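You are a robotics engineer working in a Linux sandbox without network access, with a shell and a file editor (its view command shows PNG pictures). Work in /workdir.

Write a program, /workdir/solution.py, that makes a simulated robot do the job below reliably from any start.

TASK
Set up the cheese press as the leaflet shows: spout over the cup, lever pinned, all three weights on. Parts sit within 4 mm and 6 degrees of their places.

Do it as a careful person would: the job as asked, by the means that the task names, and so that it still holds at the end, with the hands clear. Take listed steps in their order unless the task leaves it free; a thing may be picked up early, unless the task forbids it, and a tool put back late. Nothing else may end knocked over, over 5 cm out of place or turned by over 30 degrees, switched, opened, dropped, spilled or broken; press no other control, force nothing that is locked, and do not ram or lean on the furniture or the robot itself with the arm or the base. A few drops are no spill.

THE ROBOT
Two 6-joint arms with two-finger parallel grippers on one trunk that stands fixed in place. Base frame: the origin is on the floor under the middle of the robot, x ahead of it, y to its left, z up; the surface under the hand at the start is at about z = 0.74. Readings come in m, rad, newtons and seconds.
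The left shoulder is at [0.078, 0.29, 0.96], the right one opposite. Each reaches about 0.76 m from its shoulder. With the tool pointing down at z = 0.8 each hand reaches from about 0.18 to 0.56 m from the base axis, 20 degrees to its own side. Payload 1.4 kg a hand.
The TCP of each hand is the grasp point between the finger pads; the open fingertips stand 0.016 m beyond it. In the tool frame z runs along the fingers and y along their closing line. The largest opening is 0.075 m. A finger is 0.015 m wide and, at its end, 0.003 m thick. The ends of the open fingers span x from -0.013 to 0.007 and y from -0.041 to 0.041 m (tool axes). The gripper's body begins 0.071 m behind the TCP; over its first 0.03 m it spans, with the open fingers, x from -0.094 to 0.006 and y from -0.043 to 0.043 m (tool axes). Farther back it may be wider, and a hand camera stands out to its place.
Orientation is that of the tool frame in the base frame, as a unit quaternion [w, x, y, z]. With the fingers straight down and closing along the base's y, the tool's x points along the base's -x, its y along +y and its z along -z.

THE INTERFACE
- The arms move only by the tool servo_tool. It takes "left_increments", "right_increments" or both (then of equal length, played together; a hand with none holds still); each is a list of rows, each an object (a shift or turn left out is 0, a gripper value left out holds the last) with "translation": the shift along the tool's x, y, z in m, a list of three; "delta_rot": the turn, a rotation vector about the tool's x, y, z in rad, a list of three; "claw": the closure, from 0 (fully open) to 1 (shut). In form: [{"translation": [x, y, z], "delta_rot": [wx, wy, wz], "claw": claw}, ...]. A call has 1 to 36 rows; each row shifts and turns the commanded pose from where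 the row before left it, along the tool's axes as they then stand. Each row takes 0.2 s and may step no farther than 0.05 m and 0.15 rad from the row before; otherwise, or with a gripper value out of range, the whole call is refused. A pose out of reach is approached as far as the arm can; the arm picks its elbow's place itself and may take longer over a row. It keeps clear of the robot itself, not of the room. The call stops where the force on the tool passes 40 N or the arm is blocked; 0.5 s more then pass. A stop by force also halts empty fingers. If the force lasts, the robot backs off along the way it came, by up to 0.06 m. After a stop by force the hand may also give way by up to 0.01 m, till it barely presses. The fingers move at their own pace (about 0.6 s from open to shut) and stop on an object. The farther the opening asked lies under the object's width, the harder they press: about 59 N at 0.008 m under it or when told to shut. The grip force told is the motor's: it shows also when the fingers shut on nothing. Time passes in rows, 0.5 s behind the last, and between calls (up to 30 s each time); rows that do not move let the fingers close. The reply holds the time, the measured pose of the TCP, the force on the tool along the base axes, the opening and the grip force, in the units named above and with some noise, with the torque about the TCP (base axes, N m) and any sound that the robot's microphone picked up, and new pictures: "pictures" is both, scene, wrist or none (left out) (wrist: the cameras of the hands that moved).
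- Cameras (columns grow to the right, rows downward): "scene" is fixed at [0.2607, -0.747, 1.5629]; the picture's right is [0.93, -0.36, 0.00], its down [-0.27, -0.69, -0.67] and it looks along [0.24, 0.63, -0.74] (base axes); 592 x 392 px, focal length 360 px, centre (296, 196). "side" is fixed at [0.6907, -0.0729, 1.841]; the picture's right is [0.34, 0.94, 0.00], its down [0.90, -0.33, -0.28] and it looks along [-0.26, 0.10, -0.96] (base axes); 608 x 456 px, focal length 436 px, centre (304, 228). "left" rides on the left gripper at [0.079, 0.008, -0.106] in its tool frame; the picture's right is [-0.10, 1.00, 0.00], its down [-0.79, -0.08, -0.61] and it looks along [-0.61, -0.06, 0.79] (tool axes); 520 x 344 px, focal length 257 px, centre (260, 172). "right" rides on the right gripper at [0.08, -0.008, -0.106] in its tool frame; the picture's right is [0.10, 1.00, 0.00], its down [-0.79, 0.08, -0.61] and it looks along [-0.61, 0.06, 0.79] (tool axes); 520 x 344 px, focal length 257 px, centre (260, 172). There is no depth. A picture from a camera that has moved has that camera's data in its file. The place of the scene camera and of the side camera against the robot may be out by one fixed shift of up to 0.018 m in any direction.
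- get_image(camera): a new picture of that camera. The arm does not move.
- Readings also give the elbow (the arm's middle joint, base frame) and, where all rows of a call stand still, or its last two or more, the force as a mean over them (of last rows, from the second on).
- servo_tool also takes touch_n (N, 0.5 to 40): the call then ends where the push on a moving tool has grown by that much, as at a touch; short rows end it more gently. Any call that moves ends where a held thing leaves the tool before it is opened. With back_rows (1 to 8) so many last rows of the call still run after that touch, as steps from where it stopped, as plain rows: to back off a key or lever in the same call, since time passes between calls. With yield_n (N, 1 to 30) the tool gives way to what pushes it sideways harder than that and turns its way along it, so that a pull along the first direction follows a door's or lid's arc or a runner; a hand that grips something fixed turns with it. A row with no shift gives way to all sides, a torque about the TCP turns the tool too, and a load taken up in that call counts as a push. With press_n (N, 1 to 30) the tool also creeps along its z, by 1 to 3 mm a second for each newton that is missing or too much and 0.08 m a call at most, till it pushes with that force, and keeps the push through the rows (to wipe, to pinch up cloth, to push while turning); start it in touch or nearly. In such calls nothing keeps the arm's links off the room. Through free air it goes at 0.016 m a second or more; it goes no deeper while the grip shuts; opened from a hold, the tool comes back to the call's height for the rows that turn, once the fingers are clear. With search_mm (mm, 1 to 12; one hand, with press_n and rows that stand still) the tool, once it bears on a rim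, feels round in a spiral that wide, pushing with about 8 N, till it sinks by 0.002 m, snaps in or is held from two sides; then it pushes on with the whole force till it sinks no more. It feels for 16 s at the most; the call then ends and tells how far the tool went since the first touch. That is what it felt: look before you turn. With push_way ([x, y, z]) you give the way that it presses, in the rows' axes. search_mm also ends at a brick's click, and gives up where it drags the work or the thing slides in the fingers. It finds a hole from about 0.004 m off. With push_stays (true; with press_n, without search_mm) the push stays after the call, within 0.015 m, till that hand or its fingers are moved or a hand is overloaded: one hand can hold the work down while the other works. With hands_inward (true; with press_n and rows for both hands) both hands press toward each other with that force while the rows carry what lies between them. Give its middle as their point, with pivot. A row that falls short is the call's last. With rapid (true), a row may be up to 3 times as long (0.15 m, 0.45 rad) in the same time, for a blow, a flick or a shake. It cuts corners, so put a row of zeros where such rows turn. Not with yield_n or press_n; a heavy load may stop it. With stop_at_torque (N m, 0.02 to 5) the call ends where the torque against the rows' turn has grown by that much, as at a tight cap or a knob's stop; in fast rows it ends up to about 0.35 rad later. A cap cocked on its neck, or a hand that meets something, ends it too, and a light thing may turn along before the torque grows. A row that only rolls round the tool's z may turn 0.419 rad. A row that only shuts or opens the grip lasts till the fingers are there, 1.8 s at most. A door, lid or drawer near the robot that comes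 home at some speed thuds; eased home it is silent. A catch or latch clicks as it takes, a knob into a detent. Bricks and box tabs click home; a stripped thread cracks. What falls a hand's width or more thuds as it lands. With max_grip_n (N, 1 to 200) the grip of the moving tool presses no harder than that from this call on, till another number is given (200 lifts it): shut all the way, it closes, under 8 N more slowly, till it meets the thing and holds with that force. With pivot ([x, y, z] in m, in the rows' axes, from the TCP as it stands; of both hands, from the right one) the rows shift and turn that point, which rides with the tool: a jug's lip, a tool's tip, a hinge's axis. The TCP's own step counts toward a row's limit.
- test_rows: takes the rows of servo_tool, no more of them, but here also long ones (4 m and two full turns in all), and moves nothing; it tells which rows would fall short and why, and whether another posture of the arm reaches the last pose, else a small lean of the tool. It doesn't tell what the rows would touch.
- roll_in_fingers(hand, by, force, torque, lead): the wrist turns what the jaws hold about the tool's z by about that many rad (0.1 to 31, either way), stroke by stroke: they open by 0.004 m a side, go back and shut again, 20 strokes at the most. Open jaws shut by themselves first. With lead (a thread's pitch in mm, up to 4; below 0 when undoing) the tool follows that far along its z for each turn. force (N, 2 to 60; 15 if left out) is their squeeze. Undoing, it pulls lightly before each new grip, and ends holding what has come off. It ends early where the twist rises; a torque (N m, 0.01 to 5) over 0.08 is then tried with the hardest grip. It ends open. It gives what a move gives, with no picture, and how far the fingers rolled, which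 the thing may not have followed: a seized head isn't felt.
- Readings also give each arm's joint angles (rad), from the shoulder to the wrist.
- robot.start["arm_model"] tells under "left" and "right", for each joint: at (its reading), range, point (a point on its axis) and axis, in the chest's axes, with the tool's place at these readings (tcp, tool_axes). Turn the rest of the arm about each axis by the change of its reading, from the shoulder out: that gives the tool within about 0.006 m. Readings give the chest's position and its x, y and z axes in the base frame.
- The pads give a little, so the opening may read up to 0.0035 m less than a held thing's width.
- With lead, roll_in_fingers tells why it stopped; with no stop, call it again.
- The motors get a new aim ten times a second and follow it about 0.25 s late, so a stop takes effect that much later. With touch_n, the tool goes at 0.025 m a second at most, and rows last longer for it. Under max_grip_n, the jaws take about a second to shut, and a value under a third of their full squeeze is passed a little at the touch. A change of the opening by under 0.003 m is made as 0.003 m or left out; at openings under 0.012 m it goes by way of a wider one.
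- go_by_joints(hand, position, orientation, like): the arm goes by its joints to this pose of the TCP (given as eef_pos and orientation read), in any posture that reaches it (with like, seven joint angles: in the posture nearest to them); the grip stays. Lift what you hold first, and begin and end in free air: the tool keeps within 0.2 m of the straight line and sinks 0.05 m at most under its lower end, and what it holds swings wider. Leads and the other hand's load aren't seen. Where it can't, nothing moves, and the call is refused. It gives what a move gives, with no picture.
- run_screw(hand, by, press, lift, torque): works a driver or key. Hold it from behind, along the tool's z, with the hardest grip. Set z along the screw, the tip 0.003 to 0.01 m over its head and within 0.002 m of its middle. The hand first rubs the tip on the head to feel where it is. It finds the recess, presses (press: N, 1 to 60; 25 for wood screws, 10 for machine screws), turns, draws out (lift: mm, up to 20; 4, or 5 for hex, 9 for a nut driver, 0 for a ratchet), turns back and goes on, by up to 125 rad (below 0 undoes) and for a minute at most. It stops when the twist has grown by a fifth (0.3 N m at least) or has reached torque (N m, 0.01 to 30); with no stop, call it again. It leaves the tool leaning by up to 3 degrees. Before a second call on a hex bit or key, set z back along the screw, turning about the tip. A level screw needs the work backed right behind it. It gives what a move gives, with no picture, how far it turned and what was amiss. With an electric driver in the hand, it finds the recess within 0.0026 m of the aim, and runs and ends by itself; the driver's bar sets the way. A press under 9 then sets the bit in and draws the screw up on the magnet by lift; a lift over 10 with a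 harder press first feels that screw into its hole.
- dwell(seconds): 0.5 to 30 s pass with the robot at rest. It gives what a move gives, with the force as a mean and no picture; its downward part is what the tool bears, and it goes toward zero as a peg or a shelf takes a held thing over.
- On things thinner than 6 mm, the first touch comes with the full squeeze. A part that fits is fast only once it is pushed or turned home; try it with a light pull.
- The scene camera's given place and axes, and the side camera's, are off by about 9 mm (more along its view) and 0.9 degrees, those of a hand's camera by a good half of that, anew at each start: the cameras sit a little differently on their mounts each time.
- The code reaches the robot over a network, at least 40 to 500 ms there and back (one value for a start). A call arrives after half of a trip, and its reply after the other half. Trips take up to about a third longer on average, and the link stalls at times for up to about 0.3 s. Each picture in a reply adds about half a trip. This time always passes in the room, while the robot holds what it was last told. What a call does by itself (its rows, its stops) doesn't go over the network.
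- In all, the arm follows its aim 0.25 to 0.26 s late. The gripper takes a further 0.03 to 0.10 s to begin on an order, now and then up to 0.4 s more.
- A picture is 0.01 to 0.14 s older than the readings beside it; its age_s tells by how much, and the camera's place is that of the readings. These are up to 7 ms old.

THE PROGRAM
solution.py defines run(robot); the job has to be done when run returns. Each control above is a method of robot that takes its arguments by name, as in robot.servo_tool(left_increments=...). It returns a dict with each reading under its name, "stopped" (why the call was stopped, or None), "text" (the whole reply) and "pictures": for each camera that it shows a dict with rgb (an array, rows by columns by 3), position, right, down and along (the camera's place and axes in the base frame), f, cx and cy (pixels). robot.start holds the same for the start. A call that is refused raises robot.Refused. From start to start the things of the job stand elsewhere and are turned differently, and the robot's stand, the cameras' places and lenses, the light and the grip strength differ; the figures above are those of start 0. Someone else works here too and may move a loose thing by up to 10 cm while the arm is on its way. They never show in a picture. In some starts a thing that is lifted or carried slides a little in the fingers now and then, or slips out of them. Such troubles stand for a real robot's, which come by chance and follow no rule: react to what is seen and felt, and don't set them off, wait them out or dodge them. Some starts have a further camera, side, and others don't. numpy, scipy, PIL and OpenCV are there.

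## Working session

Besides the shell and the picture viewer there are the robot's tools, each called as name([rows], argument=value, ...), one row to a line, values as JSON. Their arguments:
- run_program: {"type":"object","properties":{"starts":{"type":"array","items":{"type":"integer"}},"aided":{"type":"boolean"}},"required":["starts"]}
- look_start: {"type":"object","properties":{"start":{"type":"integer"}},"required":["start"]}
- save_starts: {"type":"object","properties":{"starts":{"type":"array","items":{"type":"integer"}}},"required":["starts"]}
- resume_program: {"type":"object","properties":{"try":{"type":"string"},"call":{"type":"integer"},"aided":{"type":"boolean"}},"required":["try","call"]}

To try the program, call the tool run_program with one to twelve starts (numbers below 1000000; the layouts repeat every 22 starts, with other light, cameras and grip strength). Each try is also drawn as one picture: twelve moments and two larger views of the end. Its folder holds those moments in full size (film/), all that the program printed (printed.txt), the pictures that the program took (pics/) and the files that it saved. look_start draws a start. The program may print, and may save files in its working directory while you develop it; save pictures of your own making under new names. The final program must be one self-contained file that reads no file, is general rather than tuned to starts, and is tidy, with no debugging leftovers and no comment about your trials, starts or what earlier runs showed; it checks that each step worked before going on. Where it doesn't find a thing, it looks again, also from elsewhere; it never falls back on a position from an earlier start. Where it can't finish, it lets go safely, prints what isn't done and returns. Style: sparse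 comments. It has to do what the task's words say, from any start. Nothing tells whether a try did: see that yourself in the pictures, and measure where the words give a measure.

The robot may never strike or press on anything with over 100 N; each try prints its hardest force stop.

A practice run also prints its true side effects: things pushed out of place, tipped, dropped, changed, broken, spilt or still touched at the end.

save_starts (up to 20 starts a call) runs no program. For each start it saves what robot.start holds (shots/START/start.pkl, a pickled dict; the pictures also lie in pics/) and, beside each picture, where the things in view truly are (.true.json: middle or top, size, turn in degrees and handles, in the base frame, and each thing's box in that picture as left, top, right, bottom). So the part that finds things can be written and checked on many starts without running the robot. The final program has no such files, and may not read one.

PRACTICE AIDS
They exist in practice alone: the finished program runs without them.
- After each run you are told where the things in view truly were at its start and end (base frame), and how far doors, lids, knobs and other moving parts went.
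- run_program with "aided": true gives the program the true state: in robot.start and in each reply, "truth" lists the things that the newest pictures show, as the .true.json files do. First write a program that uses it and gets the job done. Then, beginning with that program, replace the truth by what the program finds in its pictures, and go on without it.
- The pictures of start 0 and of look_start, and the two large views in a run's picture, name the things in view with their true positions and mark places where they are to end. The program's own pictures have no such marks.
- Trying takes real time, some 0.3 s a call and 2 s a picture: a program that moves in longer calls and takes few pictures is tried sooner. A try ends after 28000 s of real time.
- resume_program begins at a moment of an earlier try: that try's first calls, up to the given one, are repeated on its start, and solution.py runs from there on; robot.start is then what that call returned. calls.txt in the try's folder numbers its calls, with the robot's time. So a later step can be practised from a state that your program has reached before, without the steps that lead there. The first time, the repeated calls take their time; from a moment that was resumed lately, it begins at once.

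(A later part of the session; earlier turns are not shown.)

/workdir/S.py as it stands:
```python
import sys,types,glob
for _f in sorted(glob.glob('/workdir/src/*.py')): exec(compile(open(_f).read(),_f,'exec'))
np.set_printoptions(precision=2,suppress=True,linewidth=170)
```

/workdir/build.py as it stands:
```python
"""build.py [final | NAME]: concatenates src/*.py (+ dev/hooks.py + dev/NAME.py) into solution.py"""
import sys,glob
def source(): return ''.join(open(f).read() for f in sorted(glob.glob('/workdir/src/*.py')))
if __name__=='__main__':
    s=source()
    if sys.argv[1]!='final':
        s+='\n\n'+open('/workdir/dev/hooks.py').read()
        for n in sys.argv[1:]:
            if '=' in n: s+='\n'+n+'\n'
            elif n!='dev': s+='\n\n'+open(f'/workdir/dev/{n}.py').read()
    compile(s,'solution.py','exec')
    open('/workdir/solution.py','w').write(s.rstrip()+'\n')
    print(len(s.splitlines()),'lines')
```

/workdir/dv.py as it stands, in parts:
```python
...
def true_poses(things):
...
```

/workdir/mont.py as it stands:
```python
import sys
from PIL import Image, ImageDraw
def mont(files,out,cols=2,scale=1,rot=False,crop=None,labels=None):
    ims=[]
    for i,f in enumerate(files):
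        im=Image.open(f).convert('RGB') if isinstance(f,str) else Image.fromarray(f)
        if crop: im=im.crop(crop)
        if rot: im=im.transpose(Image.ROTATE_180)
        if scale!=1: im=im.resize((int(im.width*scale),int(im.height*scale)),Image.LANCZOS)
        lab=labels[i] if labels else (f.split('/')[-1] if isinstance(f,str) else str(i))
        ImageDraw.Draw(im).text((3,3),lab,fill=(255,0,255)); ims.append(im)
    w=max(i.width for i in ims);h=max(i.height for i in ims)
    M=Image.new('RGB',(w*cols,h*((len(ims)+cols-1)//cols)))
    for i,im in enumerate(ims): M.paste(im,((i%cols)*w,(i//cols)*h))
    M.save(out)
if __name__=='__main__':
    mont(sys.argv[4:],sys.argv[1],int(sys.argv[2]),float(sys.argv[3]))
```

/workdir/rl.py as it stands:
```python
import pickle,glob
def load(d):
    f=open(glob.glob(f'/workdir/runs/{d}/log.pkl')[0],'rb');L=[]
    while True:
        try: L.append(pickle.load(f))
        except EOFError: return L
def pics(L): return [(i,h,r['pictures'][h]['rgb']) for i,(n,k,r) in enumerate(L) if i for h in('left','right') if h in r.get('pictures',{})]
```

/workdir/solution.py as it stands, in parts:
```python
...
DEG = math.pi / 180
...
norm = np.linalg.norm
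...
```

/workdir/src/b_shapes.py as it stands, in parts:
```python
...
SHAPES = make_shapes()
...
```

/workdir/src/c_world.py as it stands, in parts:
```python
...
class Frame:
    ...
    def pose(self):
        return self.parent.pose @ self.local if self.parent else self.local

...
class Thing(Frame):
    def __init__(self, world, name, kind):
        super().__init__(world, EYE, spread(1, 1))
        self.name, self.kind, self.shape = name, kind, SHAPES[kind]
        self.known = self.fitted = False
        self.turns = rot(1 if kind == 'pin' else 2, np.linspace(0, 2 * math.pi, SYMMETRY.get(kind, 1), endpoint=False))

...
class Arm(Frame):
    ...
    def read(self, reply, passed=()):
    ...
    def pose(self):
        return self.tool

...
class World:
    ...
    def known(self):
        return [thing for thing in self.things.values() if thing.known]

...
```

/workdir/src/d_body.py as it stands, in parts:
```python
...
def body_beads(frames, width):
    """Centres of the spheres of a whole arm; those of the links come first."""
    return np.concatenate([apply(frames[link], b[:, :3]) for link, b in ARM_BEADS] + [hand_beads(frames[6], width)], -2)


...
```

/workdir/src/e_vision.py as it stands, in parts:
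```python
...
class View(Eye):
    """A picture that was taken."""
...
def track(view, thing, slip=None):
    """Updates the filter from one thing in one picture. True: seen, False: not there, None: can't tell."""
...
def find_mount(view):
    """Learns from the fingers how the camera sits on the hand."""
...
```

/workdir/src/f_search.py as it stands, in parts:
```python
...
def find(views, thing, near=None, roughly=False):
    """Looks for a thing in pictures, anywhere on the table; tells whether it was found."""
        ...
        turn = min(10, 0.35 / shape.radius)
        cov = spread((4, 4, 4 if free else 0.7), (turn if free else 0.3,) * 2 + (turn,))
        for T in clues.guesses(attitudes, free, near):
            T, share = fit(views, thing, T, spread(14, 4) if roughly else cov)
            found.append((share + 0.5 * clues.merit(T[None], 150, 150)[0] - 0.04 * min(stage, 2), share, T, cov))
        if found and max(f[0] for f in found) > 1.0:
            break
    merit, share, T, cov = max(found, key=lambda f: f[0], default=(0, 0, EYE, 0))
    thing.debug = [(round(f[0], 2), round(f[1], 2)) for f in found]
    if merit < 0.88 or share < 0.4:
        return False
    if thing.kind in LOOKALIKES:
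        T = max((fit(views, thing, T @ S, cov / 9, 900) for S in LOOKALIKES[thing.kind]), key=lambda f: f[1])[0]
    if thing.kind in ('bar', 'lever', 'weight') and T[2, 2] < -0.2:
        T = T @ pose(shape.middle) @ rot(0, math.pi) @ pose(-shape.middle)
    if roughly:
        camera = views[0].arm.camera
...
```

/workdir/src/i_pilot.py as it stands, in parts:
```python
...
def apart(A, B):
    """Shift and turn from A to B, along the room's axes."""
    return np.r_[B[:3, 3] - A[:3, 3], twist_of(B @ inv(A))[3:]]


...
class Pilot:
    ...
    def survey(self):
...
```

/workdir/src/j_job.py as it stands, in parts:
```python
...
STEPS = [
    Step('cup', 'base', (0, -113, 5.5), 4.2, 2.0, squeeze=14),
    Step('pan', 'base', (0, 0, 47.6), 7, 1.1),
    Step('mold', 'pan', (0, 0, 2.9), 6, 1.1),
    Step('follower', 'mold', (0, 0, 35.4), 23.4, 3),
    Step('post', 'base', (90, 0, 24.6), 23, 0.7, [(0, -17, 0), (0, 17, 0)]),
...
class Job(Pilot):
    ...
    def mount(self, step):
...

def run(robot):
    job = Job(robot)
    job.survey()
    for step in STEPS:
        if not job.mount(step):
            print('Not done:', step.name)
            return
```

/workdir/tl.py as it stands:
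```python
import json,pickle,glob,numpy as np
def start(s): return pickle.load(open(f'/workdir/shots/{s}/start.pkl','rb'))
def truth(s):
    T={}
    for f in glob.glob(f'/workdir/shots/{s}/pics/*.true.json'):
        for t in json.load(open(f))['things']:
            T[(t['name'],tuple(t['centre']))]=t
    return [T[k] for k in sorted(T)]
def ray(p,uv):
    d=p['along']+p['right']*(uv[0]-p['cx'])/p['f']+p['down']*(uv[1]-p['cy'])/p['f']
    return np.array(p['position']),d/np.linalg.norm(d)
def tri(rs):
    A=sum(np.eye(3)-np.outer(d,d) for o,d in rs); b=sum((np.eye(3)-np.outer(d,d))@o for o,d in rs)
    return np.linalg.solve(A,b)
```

```bash
cd /workdir && ls runs/006_start0 runs/006_start0/pics | head -24; head -5 runs/006_start0/calls.txt; df -h /workdir | tail -1; free -m | head -2
cat > dev/hooks.py <<'E'
import pickle as _pickle, time as _time, traceback as _tb, os as _os
cv2.setNumThreads(1)
np.set_printoptions(precision=1, suppress=True, linewidth=200)
RESUME = UPTO = None
_NAME = {'cheese press base': 'base', 'guide post': 'post', 'cross bar': 'bar', 'plunger': 'plunger', 'press lever': 'lever', 'pivot pin': 'pin', 'weight spindle': 'spindle', 'iron weight': 'weight', 'follower': 'follower', 'whey cup': 'cup', 'curd mold': 'mold', 'drip pan': 'pan'}
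_tap = None


def say(*a):
    if _tap: print('%4d %6.1f' % (_tap.n, _tap.clock), *a, file=_tap.text, flush=True)


class Tap:
    def __init__(s, robot):
        global _tap
        s.robot, s.start, s.Refused, s.n, s.clock, s.last = robot, robot.start, robot.Refused, 0, 0, robot.start
        s.f, s.text, _tap = open('log.pkl', 'wb'), open('log.txt', 'w'), s
        s.keep('start', {}, robot.start)

    def keep(s, *rec):
        _pickle.dump((s.n, *rec), s.f); s.f.flush()

    def __getattr__(s, name):
        def call(**k):
            r = getattr(s.robot, name)(**k)
            s.n += 1; s.clock = r.get('clock', s.clock); s.last = r
            s.keep(name, k, {**r, 'pictures': {c: {**p, 'rgb': cv2.imencode('.jpg', p['rgb'], [1, 97, cv2.IMWRITE_JPEG_SAMPLING_FACTOR, cv2.IMWRITE_JPEG_SAMPLING_FACTOR_444])[1]} for c, p in r.get('pictures', {}).items()}})
            extra = {x: v for x, v in r.items() if v and not x.startswith(('left_', 'right_', 'chest')) and x not in ('clock', 'text', 'pictures', 'truth')}
            if extra: say('   !!', name, extra)
            return r
        return call


def _wrap(owner, name, before=None, after=None):
    f = owner[name] if isinstance(owner, dict) else getattr(owner, name)
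    def g(*a, **k):
        if before: say(before(*a, **k))
        t0 = _time.process_time()
        r = f(*a, **k)
        if after: say(after(r, *a, **k), '[%.1fs]' % (_time.process_time() - t0) if _time.process_time() - t0 > 1.5 else '')
        return r
    owner.__setitem__(name, g) if isinstance(owner, dict) else setattr(owner, name, g)


def _err(t):
    c = [np.array(x['centre']) for x in _tap.last.get('truth') or [] if _NAME.get(x['name']) == t.kind]
    if not c: return ''
    e = min((t.middle - x for x in c), key=norm) * 1e3
    return '(%.1f %.1f %.1f)' % tuple(e) if norm(e) > 1.5 or t.holder else ''


def _looked(seen, job, arm, *wanted):
    w = job.world
    _tap.keep('look', arm.name, dict(cam=arm.camera.pose, tools=[a.tool for a in w.arms], beads=[body_beads(a.links, a.width) for a in w.arms], things={t.name: t.pose for t in w.known()}))
    return '    look %s ' % arm.name[0] + ' '.join('%s%s%.0f%s' % (t.name[:3], ':' if t in seen else '?', 100 * (getattr(t, 'share', 0) or 0), _err(t)) for t in w.things.values() if t in seen or t in wanted)


def _glid(r, job, arm, T, *a, **k):
    f = _tap.last[arm.name + '_contact_force']
    return '      glide %s off %s lag %s F %s' % (arm.name[0], apart(T, arm.tool) * 1e3, apart(arm.reading, arm.command)[:3] * 1e3, np.array(f))


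def _at(arm, T): return '%s (%.3f %.3f %.3f) pitch %.0f' % (arm.name, *T[:3, 3], math.acos(-T[2, 2]) / DEG)


_g = globals()
_wrap(Pilot, 'look', after=_looked)
_wrap(Pilot, 'glide', after=_glid)
_wrap(Pilot, 'travel', after=lambda r, j, arm, *a: '    travel ' + _at(arm, arm.tool))
_wrap(Pilot, 'grip', after=lambda r, j, arm, o, **k: '    grip %s %.1f -> %.1f mm %.0f N' % (arm.name, o * 1e3, arm.width * 1e3, _tap.last[arm.name + '_finger_force']))
_wrap(Pilot, 'mislay', lambda j, t: '  MISLAID ' + t.name)
_wrap(Pilot, 'seek', lambda j, t, *a: '  SEEK ' + t.name)
_wrap(Pilot, 'calibrate', after=lambda r, j, a: '  calibrated %s dq %s t %s base %s' % (a.name, a.errors[:6] / DEG, a.errors[11:14] * 1e3, _err(j.world.base)))
_wrap(_g, 'find', after=lambda r, v, t, *a, **k: '  find %s %s %s tilt %.0f %s %s' % (t.name, r, t.middle * 1e3, math.acos(min(1, t.pose[2, 2])) / DEG, _err(t) if r else '', ' '.join('%.2f/%.2f' % d for d in sorted(t.debug)[::-1][:3])))
_wrap(_g, 'plan', after=lambda m, t, *a, **k: '  plan %s: %s cost %.1f %s' % (t.name, m.kind, m.cost, _at(m.arm, t.pose @ m.first.grip)))
_wrap(Job, 'recover', lambda j, t, e: '  TROUBLE %s: %s' % (t.name, e))
_wrap(Job, 'misfit', after=lambda r, j, t, s: '  misfit %s %.1f mm %.1f deg' % (t.name, r[0] * 1e3, r[1] / DEG))
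for _n in ('take', 'fit', 'put_down', 'hand_over'): _wrap(Job, _n, lambda j, a, t, *x, _n=_n: '  %s %s %s' % (_n.upper(), t.name, a.name))


class _P(_pickle.Pickler):
    def persistent_id(s, o):
        if isinstance(o, type) and _g.get(o.__name__) is o and o.__module__ == Job.__module__: return 'c' + o.__name__
        if isinstance(o, Shape): return 's' + next(k for k, v in SHAPES.items() if v is o)
        if isinstance(o, (Tap, View)): return 'r'


class _U(_pickle.Unpickler):
    def persistent_load(s, i): return _g[i[1:]] if i[0] == 'c' else SHAPES[i[1:]] if i[0] == 's' else None


_mount = Job.mount


def _mount_saved(job, step, *a, **k):
    if UPTO and STEPS.index(step) >= UPTO: raise SystemExit
    with open('ck_%d.pkl' % _tap.n, 'wb') as f: _P(f).dump((_tap.n, job))
    say('STEP', step.name)
    r = _mount(job, step, *a, **k)
    say('DONE' if r else 'FAILED', step.name)
    return r


Job.mount, _run = _mount_saved, run


def run(robot):
    tap = Tap(robot)
    try:
        if RESUME:
            tap.n, job = _U(open(RESUME, 'rb')).load()
            job.robot, job.views = tap, []
            job.assemble()
        else:
            _run(tap)
    except SystemExit:
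        pass
    except Exception:
        say(_tb.format_exc()); print(_tb.format_exc()[-600:])
    say('END cpu %.0f' % _time.process_time())
E
python - <<'E'
p='/workdir/src/j_job.py';s=open(p).read()
a=s.index("\n\ndef run(robot)")
s=s[:a]+'''
    def assemble(self):
        for step in STEPS:
            if not self.world.things[step.name].fitted and not self.mount(step):
                print('Not done:', step.name)
                return


def run(robot):
    job = Job(robot)
    job.survey()
    job.assemble()
'''
open(p,'w').write(s)
E
cat > t_rough.py <<'E'
from dv import *
import sys
for s in map(int,sys.argv[1:]):
    L=load(f'006_start{s}');w=World(L[0][2]);done=[]
    for a in w.arms: find_mount(View(w,a,L[0][2]['pictures'][a.name]))
    for i,(n,k,r) in enumerate(L[1:]):
        for a in w.arms:
            a.read(r)
            if a.name in r['pictures'] and done.count(a)<2:
                done.append(a);v=View(w,a,r['pictures'][a.name]);b=w.base
                if done.count(a)==1: b.known=False;ok=find([v],b,roughly=True);print(s,a.name,ok,b.debug,end=' ')
                print(track(v,b),'%.2f'%b.share,(b.pose[:3,3]-true_poses(r['truth'])['base'][0][:3,3])*1e3,end='\n' if done.count(a)==2 else ' ')
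E
export OMP_NUM_THREADS=1 OPENBLAS_NUM_THREADS=1; sed -i 's/thing.debug = \[(round(f\[0\], 2), round(f\[1\], 2)) for f in found\]/thing.debug = [(round(float(f[0]), 2), round(float(f[1]), 2)) for f in found]/' src/f_search.py; python t_rough.py 0 2 4 8 9 13 16 18
```

```text
runs/006_start0:
calls.txt
film
film.png
log.pkl
pics
printed.txt
solution.py

runs/006_start0/pics:
000_left.json
000_left.png
000_right.json
000_right.png
000_scene.json
000_scene.png
000_side.json
000_side.png
004_left.json
004_left.png
005_left.json
005_left.png
007_left.json
007_left.png
1 2.8 s servo_tool
2 6.0 s servo_tool
3 9.1 s servo_tool
4 11.9 s servo_tool
5 13.9 s servo_tool
/dev/vda        252G  2.4G   79G   3% /
               total        used        free      shared  buff/cache   available
Mem:            3984         339        3531          13         335        3645
0 left True [(0.36, 0.18), (1.19, 0.85), (1.19, 0.85)] True 0.86 [0.32 1.04 0.03] True 0.93 [-0.77  1.65  0.02]
0 right True [(0.73, 0.54), (1.29, 0.9), (1.29, 0.9)] True 0.90 [  6.85 -16.46   0.06] True 0.87 [  4.03 -14.91  -0.16]
2 left True [(0.55, 0.28), (0.6, 0.35), (1.0, 0.81)] True 0.82 [  0.68 -15.65   0.08] True 0.87 [ 5.88 -9.89  0.22]
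2 right True [(1.0, 0.75), (0.54, 0.23), (0.74, 0.55)] True 0.75 [-4.29  2.77 -0.02] True 0.76 [-1.56 -2.83 -0.15]
4 left True [(1.33, 0.88), (1.32, 0.87), (-0.0, 0.35)] True 0.87 [ -8.71 -21.42   0.87] True 0.91 [-10.42 -24.63   0.95]
4 right True [(1.29, 0.81), (0.92, 0.53), (1.27, 0.8)] True 0.81 [-3.89  0.94  0.01] True 0.85 [-0.49 -1.81 -0.09]
8 left True [(0.47, 0.24), (1.1, 0.81), (0.35, 0.16)] True 0.83 [-1.36 -2.46  0.02] True 0.88 [-1.16 -2.63  0.01]
8 right True [(1.18, 0.74), (1.16, 0.72), (0.49, 0.2)] True 0.73 [ 14.48 -11.28   0.02] True 0.75 [-2.75 -2.88  0.06]
9 left False [(0.36, 0.15), (0.35, 0.23), (0.3, 0.21)] Traceback (most recent call last):
  File "/workdir/t_rough.py", line 12, in <module>
    print(track(v,b),'%.2f'%b.share,(b.pose[:3,3]-true_poses(r['truth'])['base'][0][:3,3])*1e3,end='\n' if done.count(a)==2 else ' ')
                            ^^^^^^^
AttributeError: 'Thing' object has no attribute 'share'. Did you mean: 'shape'?
```

```bash
cd /workdir && sed -i 's/        self.known = self.fitted = False/        self.known = self.fitted = False\n        self.share = None/' src/c_world.py && python build.py dev UPTO=2
```

```text
2111 lines
```

run_program(starts=[0,1,9], aided=true)

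```text
start 0: the program ran to its end; ended at 179 s after 97 calls; force stops 0; side effects: none; picture: runs/008_start0/film.png
truly, at the start (base frame, m): cheese press base middle [0.456, 0.08, 0.844], turned -93.0 degrees; whey cup middle [0.269, 0.141, 0.757], turned 34.0 degrees; drip pan middle [0.362, 0.351, 0.75], turned -96.0 degrees; curd mold middle [0.565, 0.394, 0.77], turned -19.0 degrees; follower middle [0.263, -0.025, 0.757], turned -35.0 degrees; guide post middle [0.659, -0.431, 0.831], turned -35.0 degrees; cross bar middle [0.355, -0.249, 0.749], turned -84.0 degrees; plunger middle [0.581, -0.417, 0.78], turned 13.0 degrees; press lever middle [0.431, -0.242, 0.75], turned -86.0 degrees; pivot pin middle [0.259, 0.057, 0.749], turned -86.0 degrees; weight spindle middle [0.568, -0.108, 0.78], turned 150.0 degrees; iron weight middle [0.252, -0.152, 0.748], turned -16.0 degrees; iron weight middle [0.267, -0.25, 0.748], turned -92.0 degrees; iron weight middle [0.281, -0.43, 0.748], turned -65.0 degrees
truly, at the end (base frame, m): cheese press base middle [0.456, 0.08, 0.844], turned -93.0 degrees; whey cup middle [0.374, 0.086, 0.763], turned 85.0 degrees; drip pan middle [0.468, 0.08, 0.798], turned -93.0 degrees; curd mold middle [0.565, 0.394, 0.77], turned -19.0 degrees; follower middle [0.263, -0.025, 0.757], turned -35.0 degrees; guide post middle [0.659, -0.431, 0.831], turned -35.0 degrees; cross bar middle [0.355, -0.249, 0.749], turned -84.0 degrees; plunger middle [0.581, -0.417, 0.78], turned 13.0 degrees; press lever middle [0.431, -0.242, 0.75], turned -86.0 degrees; pivot pin middle [0.259, 0.057, 0.749], turned -86.0 degrees; weight spindle middle [0.568, -0.108, 0.78], turned 150.0 degrees; iron weight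 middle [0.252, -0.152, 0.748], turned -16.0 degrees; iron weight middle [0.267, -0.25, 0.748], turned -92.0 degrees; iron weight middle [0.281, -0.43, 0.748], turned -65.0 degrees; leaflet middle [0.776, -0.06, 0.873], turned -86.0 degrees

start 1: the program ran to its end; ended at 191 s after 101 calls; force stops 0; side effects: none; picture: runs/008_start1/film.png
truly, at the start (base frame, m): cheese press base middle [0.533, 0.123, 0.844], turned -86.0 degrees; whey cup middle [0.333, 0.263, 0.757], turned -60.0 degrees; drip pan middle [0.362, 0.412, 0.75], turned 162.0 degrees; curd mold middle [0.515, 0.338, 0.77], turned 10.0 degrees; follower middle [0.319, 0.055, 0.757], turned 102.0 degrees; guide post middle [0.662, -0.091, 0.831], turned -5.0 degrees; cross bar middle [0.413, -0.184, 0.749], turned -90.0 degrees; plunger middle [0.308, -0.302, 0.78], turned -169.0 degrees; press lever middle [0.491, -0.217, 0.75], turned -86.0 degrees; pivot pin middle [0.531, 0.437, 0.749], turned -59.0 degrees; weight spindle middle [0.392, -0.374, 0.78], turned 156.0 degrees; iron weight middle [0.313, -0.216, 0.748], turned 26.0 degrees; iron weight middle [0.68, -0.241, 0.748], turned 10.0 degrees; iron weight middle [0.305, -0.417, 0.748], turned 84.0 degrees
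truly, at the end (base frame, m): cheese press base middle [0.533, 0.123, 0.844], turned -86.0 degrees; whey cup middle [0.453, 0.116, 0.763], turned -52.0 degrees; drip pan middle [0.544, 0.124, 0.798], turned -86.0 degrees; curd mold middle [0.515, 0.338, 0.77], turned 10.0 degrees; follower middle [0.319, 0.055, 0.757], turned 102.0 degrees; guide post middle [0.662, -0.091, 0.831], turned -5.0 degrees; cross bar middle [0.413, -0.184, 0.749], turned -90.0 degrees; plunger middle [0.308, -0.302, 0.78], turned -169.0 degrees; press lever middle [0.491, -0.217, 0.75], turned -86.0 degrees; pivot pin middle [0.531, 0.437, 0.749], turned -59.0 degrees; weight spindle middle [0.392, -0.374, 0.78], turned 156.0 degrees; iron weight middle [0.313, -0.216, 0.748], turned 26.0 degrees; iron weight middle [0.68, -0.241, 0.748], turned 10.0 degrees; iron weight middle [0.305, -0.417, 0.748], turned 84.0 degrees; leaflet middle [0.819, 0.064, 0.873], turned -85.0 degrees

start 9: the program ran to its end; ended at 703 s after 574 calls; force stops 0; side effects: press cup is still touched; picture: runs/008_start9/film.png
truly, at the start (base frame, m): cheese press base middle [0.483, 0.096, 0.844], turned -79.0 degrees; whey cup middle [0.261, 0.123, 0.757], turned 152.0 degrees; drip pan middle [0.373, 0.443, 0.75], turned -143.0 degrees; curd mold middle [0.72, 0.334, 0.77], turned 22.0 degrees; follower middle [0.257, -0.061, 0.757], turned 24.0 degrees; guide post middle [0.362, -0.112, 0.831], turned 77.0 degrees; cross bar middle [0.367, -0.269, 0.749], turned -91.0 degrees; plunger middle [0.268, -0.15, 0.78], turned 171.0 degrees; press lever middle [0.44, -0.265, 0.75], turned -91.0 degrees; pivot pin middle [0.523, 0.331, 0.749], turned 4.0 degrees; weight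 spindle middle [0.625, -0.216, 0.754], turned -42.0 degrees; iron weight middle [0.506, -0.124, 0.748], turned -160.0 degrees; iron weight middle [0.289, -0.228, 0.748], turned 57.0 degrees; iron weight middle [0.364, -0.458, 0.748], turned 165.0 degrees
truly, at the end (base frame, m): cheese press base middle [0.483, 0.096, 0.844], turned -79.0 degrees; whey cup middle [0.408, 0.08, 0.788], turned -153.0 degrees; drip pan middle [0.373, 0.443, 0.75], turned -143.0 degrees; curd mold middle [0.72, 0.334, 0.77], turned 22.0 degrees; follower middle [0.257, -0.061, 0.757], turned 24.0 degrees; guide post middle [0.362, -0.112, 0.831], turned 77.0 degrees; cross bar middle [0.367, -0.269, 0.749], turned -91.0 degrees; plunger middle [0.268, -0.15, 0.78], turned 171.0 degrees; press lever middle [0.44, -0.265, 0.75], turned -91.0 degrees; pivot pin middle [0.523, 0.331, 0.749], turned 4.0 degrees; weight spindle middle [0.625, -0.216, 0.754], turned -42.0 degrees; iron weight middle [0.506, -0.124, 0.748], turned -160.0 degrees; iron weight middle [0.289, -0.228, 0.748], turned 57.0 degrees; iron weight middle [0.364, -0.458, 0.748], turned 165.0 degrees; leaflet middle [0.753, -0.089, 0.873], turned -85.0 degrees
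Not done: cup
```

```bash
cd /workdir
cut -c1-190 runs/008_start0/log.txt
```

```text
   1    3.7    !! servo_tool {"left joints allow a turn about the tool's z of": [1.571, -2.793]}
   1    3.7     travel left (0.290 0.439 1.030) pitch 10 
   2    6.1    !! servo_tool {"right joints allow a turn about the tool's z of": [1.92, -2.269]}
   2    6.1     travel right (0.398 -0.079 1.032) pitch 16 
   3    6.1   find base True [461.   64.6 844. ] tilt 0 (5.0 -15.4 0.0) 1.20/0.87 0.70/0.51 0.56/0.40 
   4   11.0    !! servo_tool {"right joints allow a turn about the tool's z of": [3.491, -0.698]}
   4   11.0     travel right (0.438 -0.004 1.040) pitch 33 
   6   14.3    !! servo_tool {"right joints allow a turn about the tool's z of": [2.618, -1.571]}
   6   14.3     travel right (0.351 0.059 1.032) pitch 51 
   8   19.8    !! servo_tool {"right joints allow a turn about the tool's z of": [0.524, -3.491]}
   8   19.8     travel right (0.321 0.111 1.021) pitch 43 
  10   23.3    !! servo_tool {"right joints allow a turn about the tool's z of": [1.745, -2.443]}
  10   23.3     travel right (0.300 -0.008 1.000) pitch 40 
  11   23.3   calibrated right dq [-0.   0.3 -0.3 -3.7  1.6 -2.2] t [-15.2  -6.2   1.7] base (4.0 -14.8 -0.1) 
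  12   27.1    !! servo_tool {"right joints allow a turn about the tool's z of": [0.524, -3.665]}
  12   27.1     travel right (0.203 0.009 0.994) pitch 9 
  13   27.1     look r bas:88(3.8 -14.8 -0.1) 
  14   30.6    !! servo_tool {"right joints allow a turn about the tool's z of": [0.873, -3.316]}
  14   30.6     travel right (0.393 -0.240 0.989) pitch 14 
  15   30.6     look r  
  16   33.5    !! servo_tool {"right joints allow a turn about the tool's z of": [0.873, -3.316]}
  16   33.5     travel right (0.241 -0.088 0.996) pitch 18 
  17   33.5     look r bas:86(3.8 -14.9 -0.1) 
  18   40.2    !! servo_tool {"right joints allow a turn about the tool's z of": [0.524, -0.175]}
  18   40.2     travel right (0.593 -0.493 1.009) pitch 30 
  19   40.2     look r  
  20   44.0    !! servo_tool {"right joints allow a turn about the tool's z of": [0.524, -0.698]}
  20   44.0     travel right (0.566 -0.178 1.012) pitch 27 
  21   44.0     look r bas:91(3.8 -15.5 -0.1) 
  22   48.2    !! servo_tool {"right joints allow a turn about the tool's z of": [2.793, -1.571]}
  22   48.2     travel right (0.290 -0.460 1.033) pitch 14 
  23   52.2    !! servo_tool {"left joints allow a turn about the tool's z of": [2.269, -1.92]}
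  23   52.2     travel left (0.399 0.081 1.033) pitch 16 
  25   57.0    !! servo_tool {"left joints allow a turn about the tool's z of": [0.349, -3.84]}
  25   57.0     travel left (0.525 0.244 1.005) pitch 35 
  27   60.1    !! servo_tool {"left joints allow a turn about the tool's z of": [0.873, -3.316]}
  27   60.1     travel left (0.436 0.085 1.053) pitch 41 
  29   67.2    !! servo_tool {"left joints allow a turn about the tool's z of": [4.014, -0.175]}
  29   67.2     travel left (0.451 0.068 1.016) pitch 35 
  31   71.7    !! servo_tool {"left joints allow a turn about the tool's z of": [2.618, -1.745]}
  31   71.7     travel left (0.281 0.094 1.004) pitch 33 
  32   71.7   calibrated left dq [ 0.5  0.1  0.  -0.5  2.1 -0.7] t [-1.5 -9.3 -3.1] base (1.1 -7.0 -0.3) 
  33   76.2    !! servo_tool {"left joints allow a turn about the tool's z of": [0.698, -3.491]}
  33   76.2     travel left (0.374 0.456 0.986) pitch 14 
  34   76.2     look l bas:84(1.1 -7.0 -0.3) 
  35   80.8    !! servo_tool {"left joints allow a turn about the tool's z of": [2.269, -2.094]}
  35   80.8     travel left (0.202 0.426 0.986) pitch 4 
  36   80.8     look l bas:59(1.1 -7.0 -0.2) 
  37   87.2    !! servo_tool {"left joints allow a turn about the tool's z of": [0.175, -0.873]}
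  37   87.2     travel left (0.517 0.245 0.997) pitch 13 
  38   87.2     look l bas:84(1.1 -7.0 -0.3) 
  39   90.4    !! servo_tool {"left joints allow a turn about the tool's z of": [0.175, -0.524]}
  39   90.4     travel left (0.540 0.489 0.998) pitch 18 
  40   90.4     look l  
  41   93.1    !! servo_tool {"left joints allow a turn about the tool's z of": [0.698, -3.316]}
  41   93.1     travel left (0.554 0.318 0.992) pitch 21 
  42   93.1     look l bas:90(1.1 -7.1 -0.2) 
  43   96.8    !! servo_tool {"left joints allow a turn about the tool's z of": [1.571, -2.793]}
  43   96.8     travel left (0.290 0.435 1.029) pitch 10 
  43   96.8   find leaflet True [758.2 -68.1 875.3] tilt 0  1.53/0.85 1.53/0.85 1.16/0.50 
  43   96.8   find bar True [ 357.  -263.1  749. ] tilt 0 (2.0 -14.1 -0.0) 1.48/0.88 1.35/0.80 1.34/0.81 
  43   96.8   find mold True [565.9 387.  769.4] tilt 0 (0.9 -7.0 -0.6) 1.25/0.75 0.64/0.16 0.63/0.20 
  43   96.8   find pan True [363.4 344.4 749.6] tilt 0 (1.4 -6.6 -0.4) 1.27/0.58 
  43   96.8   find follower True [265.1 -37.3 756.6] tilt 0 (2.1 -12.3 -0.4) 1.36/0.81 0.72/0.25 0.70/0.22 
  43   96.8   find lever True [ 434.5 -251.   749.9] tilt 0 (3.5 -9.0 -0.1) 1.32/0.91 1.32/0.87 1.29/0.87 
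  43   96.8   find rack True [ 536.  -282.9  752.5] tilt 0  1.24/0.79 1.09/0.67 0.71/0.43 
  43   96.8   find post True [ 660.1 -448.1  831. ] tilt 0 (1.1 -17.1 0.0) 1.14/0.61 0.63/0.34 0.62/0.32 
  43   96.8   find cup True [269.9 133.1 756.8] tilt 0 (0.9 -7.9 -0.2) 1.18/0.58 
  43   96.8   find weight 1 True [ 267.5 -264.4  747.5] tilt 0 (0.5 -14.4 -0.5) 1.38/0.94 1.20/0.80 1.01/0.61 
  43   96.8   find weight 2 True [ 253.5 -164.6  747.5] tilt 0 (1.5 -12.6 -0.5) 1.20/0.78 1.18/0.80 0.59/0.28 
  43   96.8   find weight 3 True [ 280.1 -444.7  747.5] tilt 0 (-0.9 -14.7 -0.5) 1.21/0.80 0.54/0.24 0.52/0.22 
  43   96.8   find plunger True [ 582.5 -432.9  780. ] tilt 0 (1.5 -15.9 0.0) 1.02/0.58 0.56/0.28 
  43   96.8   find pin True [261.9  44.6 749. ] tilt 0 (2.9 -12.4 -0.0) 1.30/0.68 0.90/0.35 0.68/0.10 
  43   96.8   find spindle True [ 571.9 -123.1  780. ] tilt 0 (3.9 -15.1 -0.0) 1.27/0.67 0.74/0.23 0.74/0.23 
  43   96.8 STEP cup
  43   96.8   plan cup: fit cost 0.8 left (0.268 0.135 0.769) pitch 15 
  43   96.8   TAKE cup left
  44  111.5    !! servo_tool {"left joints allow a turn about the tool's z of": [1.222, -2.618]}
  44  111.5     travel left (0.262 0.146 0.824) pitch 15 
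  45  111.5     look l bas:80(2.5 -10.3 -0.2) cup:69(1.6 -10.3 -0.0) fol:79(2.0 -11.4 -0.4) pin:76(1.9 -10.2 -0.1) 
  46  113.1    !! servo_tool {"left joints allow a turn about the tool's z of": [0.873, -2.443]}
  46  113.1       glide l off [ 0.   1.4 -0.2  2.2  0.2  4.4] lag [-0.4 -0.6 -1.1] F [-1.   0.3  0.5] 
  47  113.1     look l bas:76(2.9 -10.5 -0.1) cup:70(2.0 -10.4 -0.0) fol:81(2.3 -11.5 -0.4) bar:80(2.2 -13.0 -0.1) lev:91(2.5 -9.8 -0.1) pin:85(2.1 -10.3 -0.0) 
  48  114.4    !! servo_tool {"left joints allow a turn about the tool's z of": [0.873, -0.524]}
  48  114.4       glide l off [-0.8  0.2 -1.2  3.4  3.5 -2.6] lag [ 0.3 -0.5  0.1] F [-0.3  1.1  0.2] 
  49  115.4    !! servo_tool {"left joints allow a turn about the tool's z of": [0.873, -0.524]}
  49  115.4       glide l off [-0.9  0.3 -1.6  0.9  1.1 -1.3] lag [ 1.  -0.7  1.3] F [-0.5  0.7 -2.2] 
  50  116.3    !! servo_tool {"left joints allow a turn about the tool's z of": [0.873, -2.443]}
  50  116.3       glide l off [-1.3  0.3 -1.3  1.7  4.9 -2.8] lag [ 2.  -1.1  2.1] F [-0.2  0.7 -1.5] 
  51  117.3    !! servo_tool {"left joints allow a turn about the tool's z of": [0.873, -2.443]}
  51  117.3       glide l off [-0.4 -0.2 -0.2  1.2  3.5 -2.1] lag [ 1.8 -1.1  1.8] F [ 0.1 -1.3 -0.7] 
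  52  119.7    !! servo_tool {"left joints allow a turn about the tool's z of": [1.047, -2.443]}
  52  119.7     grip left 0.0 -> 53.1 mm 11 N 
  53  121.5    !! servo_tool {"left joints allow a turn about the tool's z of": [1.396, -2.443]}
  53  121.5       glide l off [-0.4  0.4 -0.4  4.8  5.6 -1.7] lag [ 1.9 -1.6  2.2] F [ 0.9  0.5 -1.3] 
  54  121.5     look l bas:76(3.1 -10.5 -0.1) cup:73(3.5 -12.2 -1.2) fol:82(2.2 -11.3 -0.4) lev:94(2.4 -9.9 -0.1) pin:51(2.1 -10.3 -0.0) 
  54  121.5   plan cup: fit cost 0.3 left (0.270 0.132 0.814) pitch 15 
  54  121.5   FIT cup left
  55  127.2    !! servo_tool {"left joints allow a turn about the tool's z of": [2.618, -1.571]}
  55  127.2     travel left (0.374 0.074 0.803) pitch 14 
  56  127.2     look l bas:81(2.9 -10.3 -0.1) lea:88 rac:69 cup:65(3.6 -10.5 -0.3) fol:51(2.2 -11.0 -0.4) lev:92(2.9 -10.5 -0.1) 
  57  128.7    !! servo_tool {"left joints allow a turn about the tool's z of": [2.618, -1.571]}
  57  128.7       glide l off [ 0.5 -0.7  0.6 -0.   2.3 -2.9] lag [-0.1  1.2 -1.8] F [ 0.2 -0.6 -0.2] 
  58  128.7     look l bas:81(2.9 -10.3 -0.0) lea:87 rac:66 cup:70(3.8 -10.2 -0.7) fol:48(2.2 -11.0 -0.4) lev:90(3.0 -10.7 -0.2) 
  59  129.9    !! servo_tool {"left joints allow a turn about the tool's z of": [2.618, -1.571]}
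  59  129.9       glide l off [ 0.5  0.6 -0.2  0.1 -6.1  4.3] lag [-0.2  0.8 -1.4] F [-0.2  0.6  0. ] 
  60  131.1    !! servo_tool {"left joints allow a turn about the tool's z of": [2.618, -1.571]}
  60  131.1       glide l off [-0.3  1.1 -0.6  4.6  0.9  4.4] lag [ 0.2 -0.2 -0.8] F [-1.3  0.9  0.7] 
  61  132.2    !! servo_tool {"left joints allow a turn about the tool's z of": [2.618, -1.571]}
  61  132.2       glide l off [-0.2  0.9  1.1  5.3  2.   3.8] lag [ 0.3  0.3 -2.6] F [-1.4  1.1  0.7] 
  62  133.4    !! servo_tool {"left joints allow a turn about the tool's z of": [2.618, -1.571]}
  62  133.4       glide l off [-0.2  0.8  5.1  5.5  2.2  3.8] lag [ 0.1  0.  -6.5] F [-2.   1.8  2.9] 
  63  133.4     look l bas:79(2.8 -10.3 -0.0) lea:91 rac:66 cup:63(2.7 -10.5 -0.2) fol:51(2.2 -11.0 -0.4) lev:86(3.0 -10.9 -0.2) 
  64  134.7    !! servo_tool {"left joints allow a turn about the tool's z of": [2.618, -1.396]}
  64  134.7       glide l off [-0.3 -0.3  0.2  1.7 -1.5  0.6] lag [ 0.4  1.3 -1.6] F [-2.2  2.6  2.7] 
  65  135.8    !! servo_tool {"left joints allow a turn about the tool's z of": [2.618, -1.396]}
  65  135.8     grip left 75.0 -> 74.9 mm 0 N 
  66  137.4    !! servo_tool {"left joints allow a turn about the tool's z of": [2.618, -1.396]}
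  66  137.4       glide l off [-2.   1.2 -3.7  4.8  7.6  2.7] lag [ 1.9 -0.6  2.3] F [ 0.1  0.1 -0.6] 
  67  137.4     look l bas:82(2.7 -10.1 -0.0) lea:88 rac:68 cup:70(1.1 -10.3 0.4) fol:84(2.1 -10.9 -0.4) lev:90(3.1 -10.8 -0.3) 
  67  137.4   misfit cup 2.7 mm 1.6 deg 
  67  137.4 DONE cup
  67  137.4 STEP pan
  67  137.4   plan pan: fit cost 2.2 left (0.325 0.332 0.762) pitch 0 
  67  137.4   TAKE pan left
  68  144.8    !! servo_tool {"left joints allow a turn about the tool's z of": [0.524, -3.665]}
  68  144.8     travel left (0.327 0.332 0.818) pitch 1 
  69  144.8     look l bas:79(2.3 -9.6 -0.1) pan:75(2.4 -9.1 -0.3) 
  70  146.4    !! servo_tool {"left joints allow a turn about the tool's z of": [0.524, -3.665]}
  70  146.4       glide l off [-1.   1.6  0.4 -0.1 -2.8  4.1] lag [-0.2 -1.3 -0.7] F [0.  0.6 0.2] 
  71  146.4     look l bas:71(2.2 -9.6 -0.1) pan:75(2.4 -9.1 -0.3) 
  72  147.6    !! servo_tool {"left joints allow a turn about the tool's z of": [0.524, -3.665]}
  72  147.6       glide l off [ 0.5  0.7  0.6 -0.1  5.1 -1. ] lag [-1.  -1.8 -1.2] F [ 0.1 -0.2  0.6] 
  73  148.8    !! servo_tool {"left joints allow a turn about the tool's z of": [0.524, -3.665]}
  73  148.8     grip left 0.0 -> 3.6 mm 59 N 
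  74  150.6    !! servo_tool {"left joints allow a turn about the tool's z of": [0.524, -3.665]}
  74  150.6       glide l off [-6.  -1.3 -5.2  0.4 21.2 -2.1] lag [ 5.1 -0.4  4. ] F [ 0.2  0.5 -2.4] 
  75  150.6     look l bas:77(2.3 -9.6 -0.1) pan:73(1.8 -8.8 -0.1) 
  75  150.6   plan pan: fit cost 1.4 left (0.321 0.328 0.802) pitch 1 
  75  150.6   FIT pan left
  76  158.7    !! servo_tool {"left joints allow a turn about the tool's z of": [1.396, -2.793]}
  76  158.7     travel left (0.431 0.051 0.837) pitch 1 
  77  158.7     look l bas:76(2.3 -10.0 -0.2) lea:92 cup:76(1.5 -10.4 -0.4) pan:79(2.9 -9.7 -0.2) fol:72(1.8 -10.5 -0.2) bar:81(2.1 -11.1 -0.1) 
  78  163.9    !! servo_tool {"right joints allow a turn about the tool's z of": [1.92, -2.269]}
  78  163.9     travel right (0.480 -0.124 0.872) pitch 29 
  79  165.0    !! servo_tool {"left joints allow a turn about the tool's z of": [1.396, -2.793]}
  79  165.0       glide l off [-0.5 -0.7 -0.6 -2.5  7.2  2.5] lag [0.8 2.4 0.5] F [ 0.9 -0.9 -0.7] 
  80  165.0     look l bas:73(2.3 -10.0 -0.2) lea:98 cup:76(1.4 -10.4 -0.4) pan:79(3.1 -9.6 0.0) fol:69(1.7 -10.5 -0.1) bar:76(2.0 -11.0 -0.2) 
  81  165.0     look r bas:87(2.8 -10.8 -0.2) lea:94 rac:68 cup:60(1.9 -11.1 -0.4) pan:63(3.5 -10.2 0.0) spi:68(2.3 -11.3 -0.0) 
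  82  166.4    !! servo_tool {"left joints allow a turn about the tool's z of": [1.396, -2.793]}
  82  166.4       glide l off [ 0.5  0.3  0.4 -5.2 -1.4 -2.7] lag [ 0.1  1.9 -0.1] F [-0.8 -0.6 -0.7] 
  83  167.4    !! servo_tool {"left joints allow a turn about the tool's z of": [1.396, -2.793]}
  83  167.4       glide l off [-0.8  1.9 -1.4  2.4  2.6 -3.6] lag [1.3 0.4 1.4] F [-1.   0.2 -0.9] 
  84  168.4    !! servo_tool {"left joints allow a turn about the tool's z of": [1.396, -2.793]}
  84  168.4       glide l off [ 1.2 -0.1 -1.2 -0.9 -2.2  1.8] lag [0.4 1.9 2.2] F [ 3.8 -3.3 -1.2] 
  85  169.3    !! servo_tool {"left joints allow a turn about the tool's z of": [1.396, -2.793]}
  85  169.3       glide l off [-0.5  1.  -2.1  2.   5.2  0.2] lag [0.8 0.2 3.9] F [-0.3 -0.3 -1.6] 
  86  170.3    !! servo_tool {"left joints allow a turn about the tool's z of": [1.396, -2.793]}
  86  170.3       glide l off [-0.2  1.2 -1.5  3.7  4.2  0.2] lag [ 1.  -0.6  4.8] F [-1.5  0.8 -1.5] 
  87  171.5    !! servo_tool {"left joints allow a turn about the tool's z of": [1.396, -2.793]}
  87  171.5       glide l off [ 1.1  0.1  1.9 -1.1 -2.5  0.4] lag [-0.   0.   2.4] F [ 1.4 -0.5 -1.5] 
  88  172.7    !! servo_tool {"left joints allow a turn about the tool's z of": [1.396, -2.793]}
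  88  172.7       glide l off [ 0.6  0.3  2.8 -1.5 -3.2  1.7] lag [ 0.5 -0.2  1.6] F [-0.2  1.3 -1.1] 
  89  173.8    !! servo_tool {"left joints allow a turn about the tool's z of": [1.396, -2.793]}
  89  173.8       glide l off [ 0.1  0.5  3.9 -2.2 -2.7  1.7] lag [ 0.7 -0.8  0.5] F [-0.4  0.6 -0.6] 
  90  174.8    !! servo_tool {"left joints allow a turn about the tool's z of": [1.396, -2.793]}
  90  174.8       glide l off [ 0.5  0.1  6.  -3.2 -4.8  2.2] lag [ 0.4 -0.1 -1.6] F [0.9 0.9 0.3] 
  91  174.8     look l bas:72(2.8 -10.9 -0.2) lea:95 cup:76(1.9 -11.2 -0.4) pan:76(2.9 -11.2 -0.1) fol:66(2.1 -11.1 -0.1) bar:77(2.2 -11.6 -0.2) 
  92  174.8     look r bas:87(2.9 -10.9 -0.2) lea:82 rac:62 pan:61(3.1 -11.2 0.0) lev:91(3.5 -11.5 -0.3) spi:73(2.1 -11.3 -0.0) 
  93  176.2    !! servo_tool {"left joints allow a turn about the tool's z of": [1.396, -2.793]}
  93  176.2       glide l off [-0.1  0.4  0.4  1.1  0.5 -0.8] lag [ 0.7 -1.   4. ] F [ 1.  -0.6 -1. ] 
  94  177.4    !! servo_tool {"left joints allow a turn about the tool's z of": [1.396, -2.793]}
  94  177.4     grip left 35.6 -> 35.6 mm 0 N 
  95  178.9    !! servo_tool {"left joints allow a turn about the tool's z of": [1.396, -2.793]}
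  95  178.9       glide l off [ 0.9 -0.4 -1.5  2.6 -0.1 -0.1] lag [0.1 0.3 6. ] F [-0.9 -0.7 -1. ] 
  96  178.9     look l bas:78(2.8 -10.9 -0.1) lea:95 cup:73(2.0 -11.2 -0.4) pan:80(2.9 -11.1 -0.3) fol:73(2.2 -11.1 -0.1) bar:86(2.3 -11.7 -0.2) 
  97  178.9     look r bas:86(2.9 -10.9 -0.1) lea:86 rac:67 pan:70(3.0 -11.1 -0.3) lev:92(3.6 -11.5 -0.3) spi:70(2.1 -11.3 -0.0) 
  97  178.9   misfit pan 1.2 mm 0.3 deg 
  97  178.9 DONE pan
  97  178.9 END cpu 18
```

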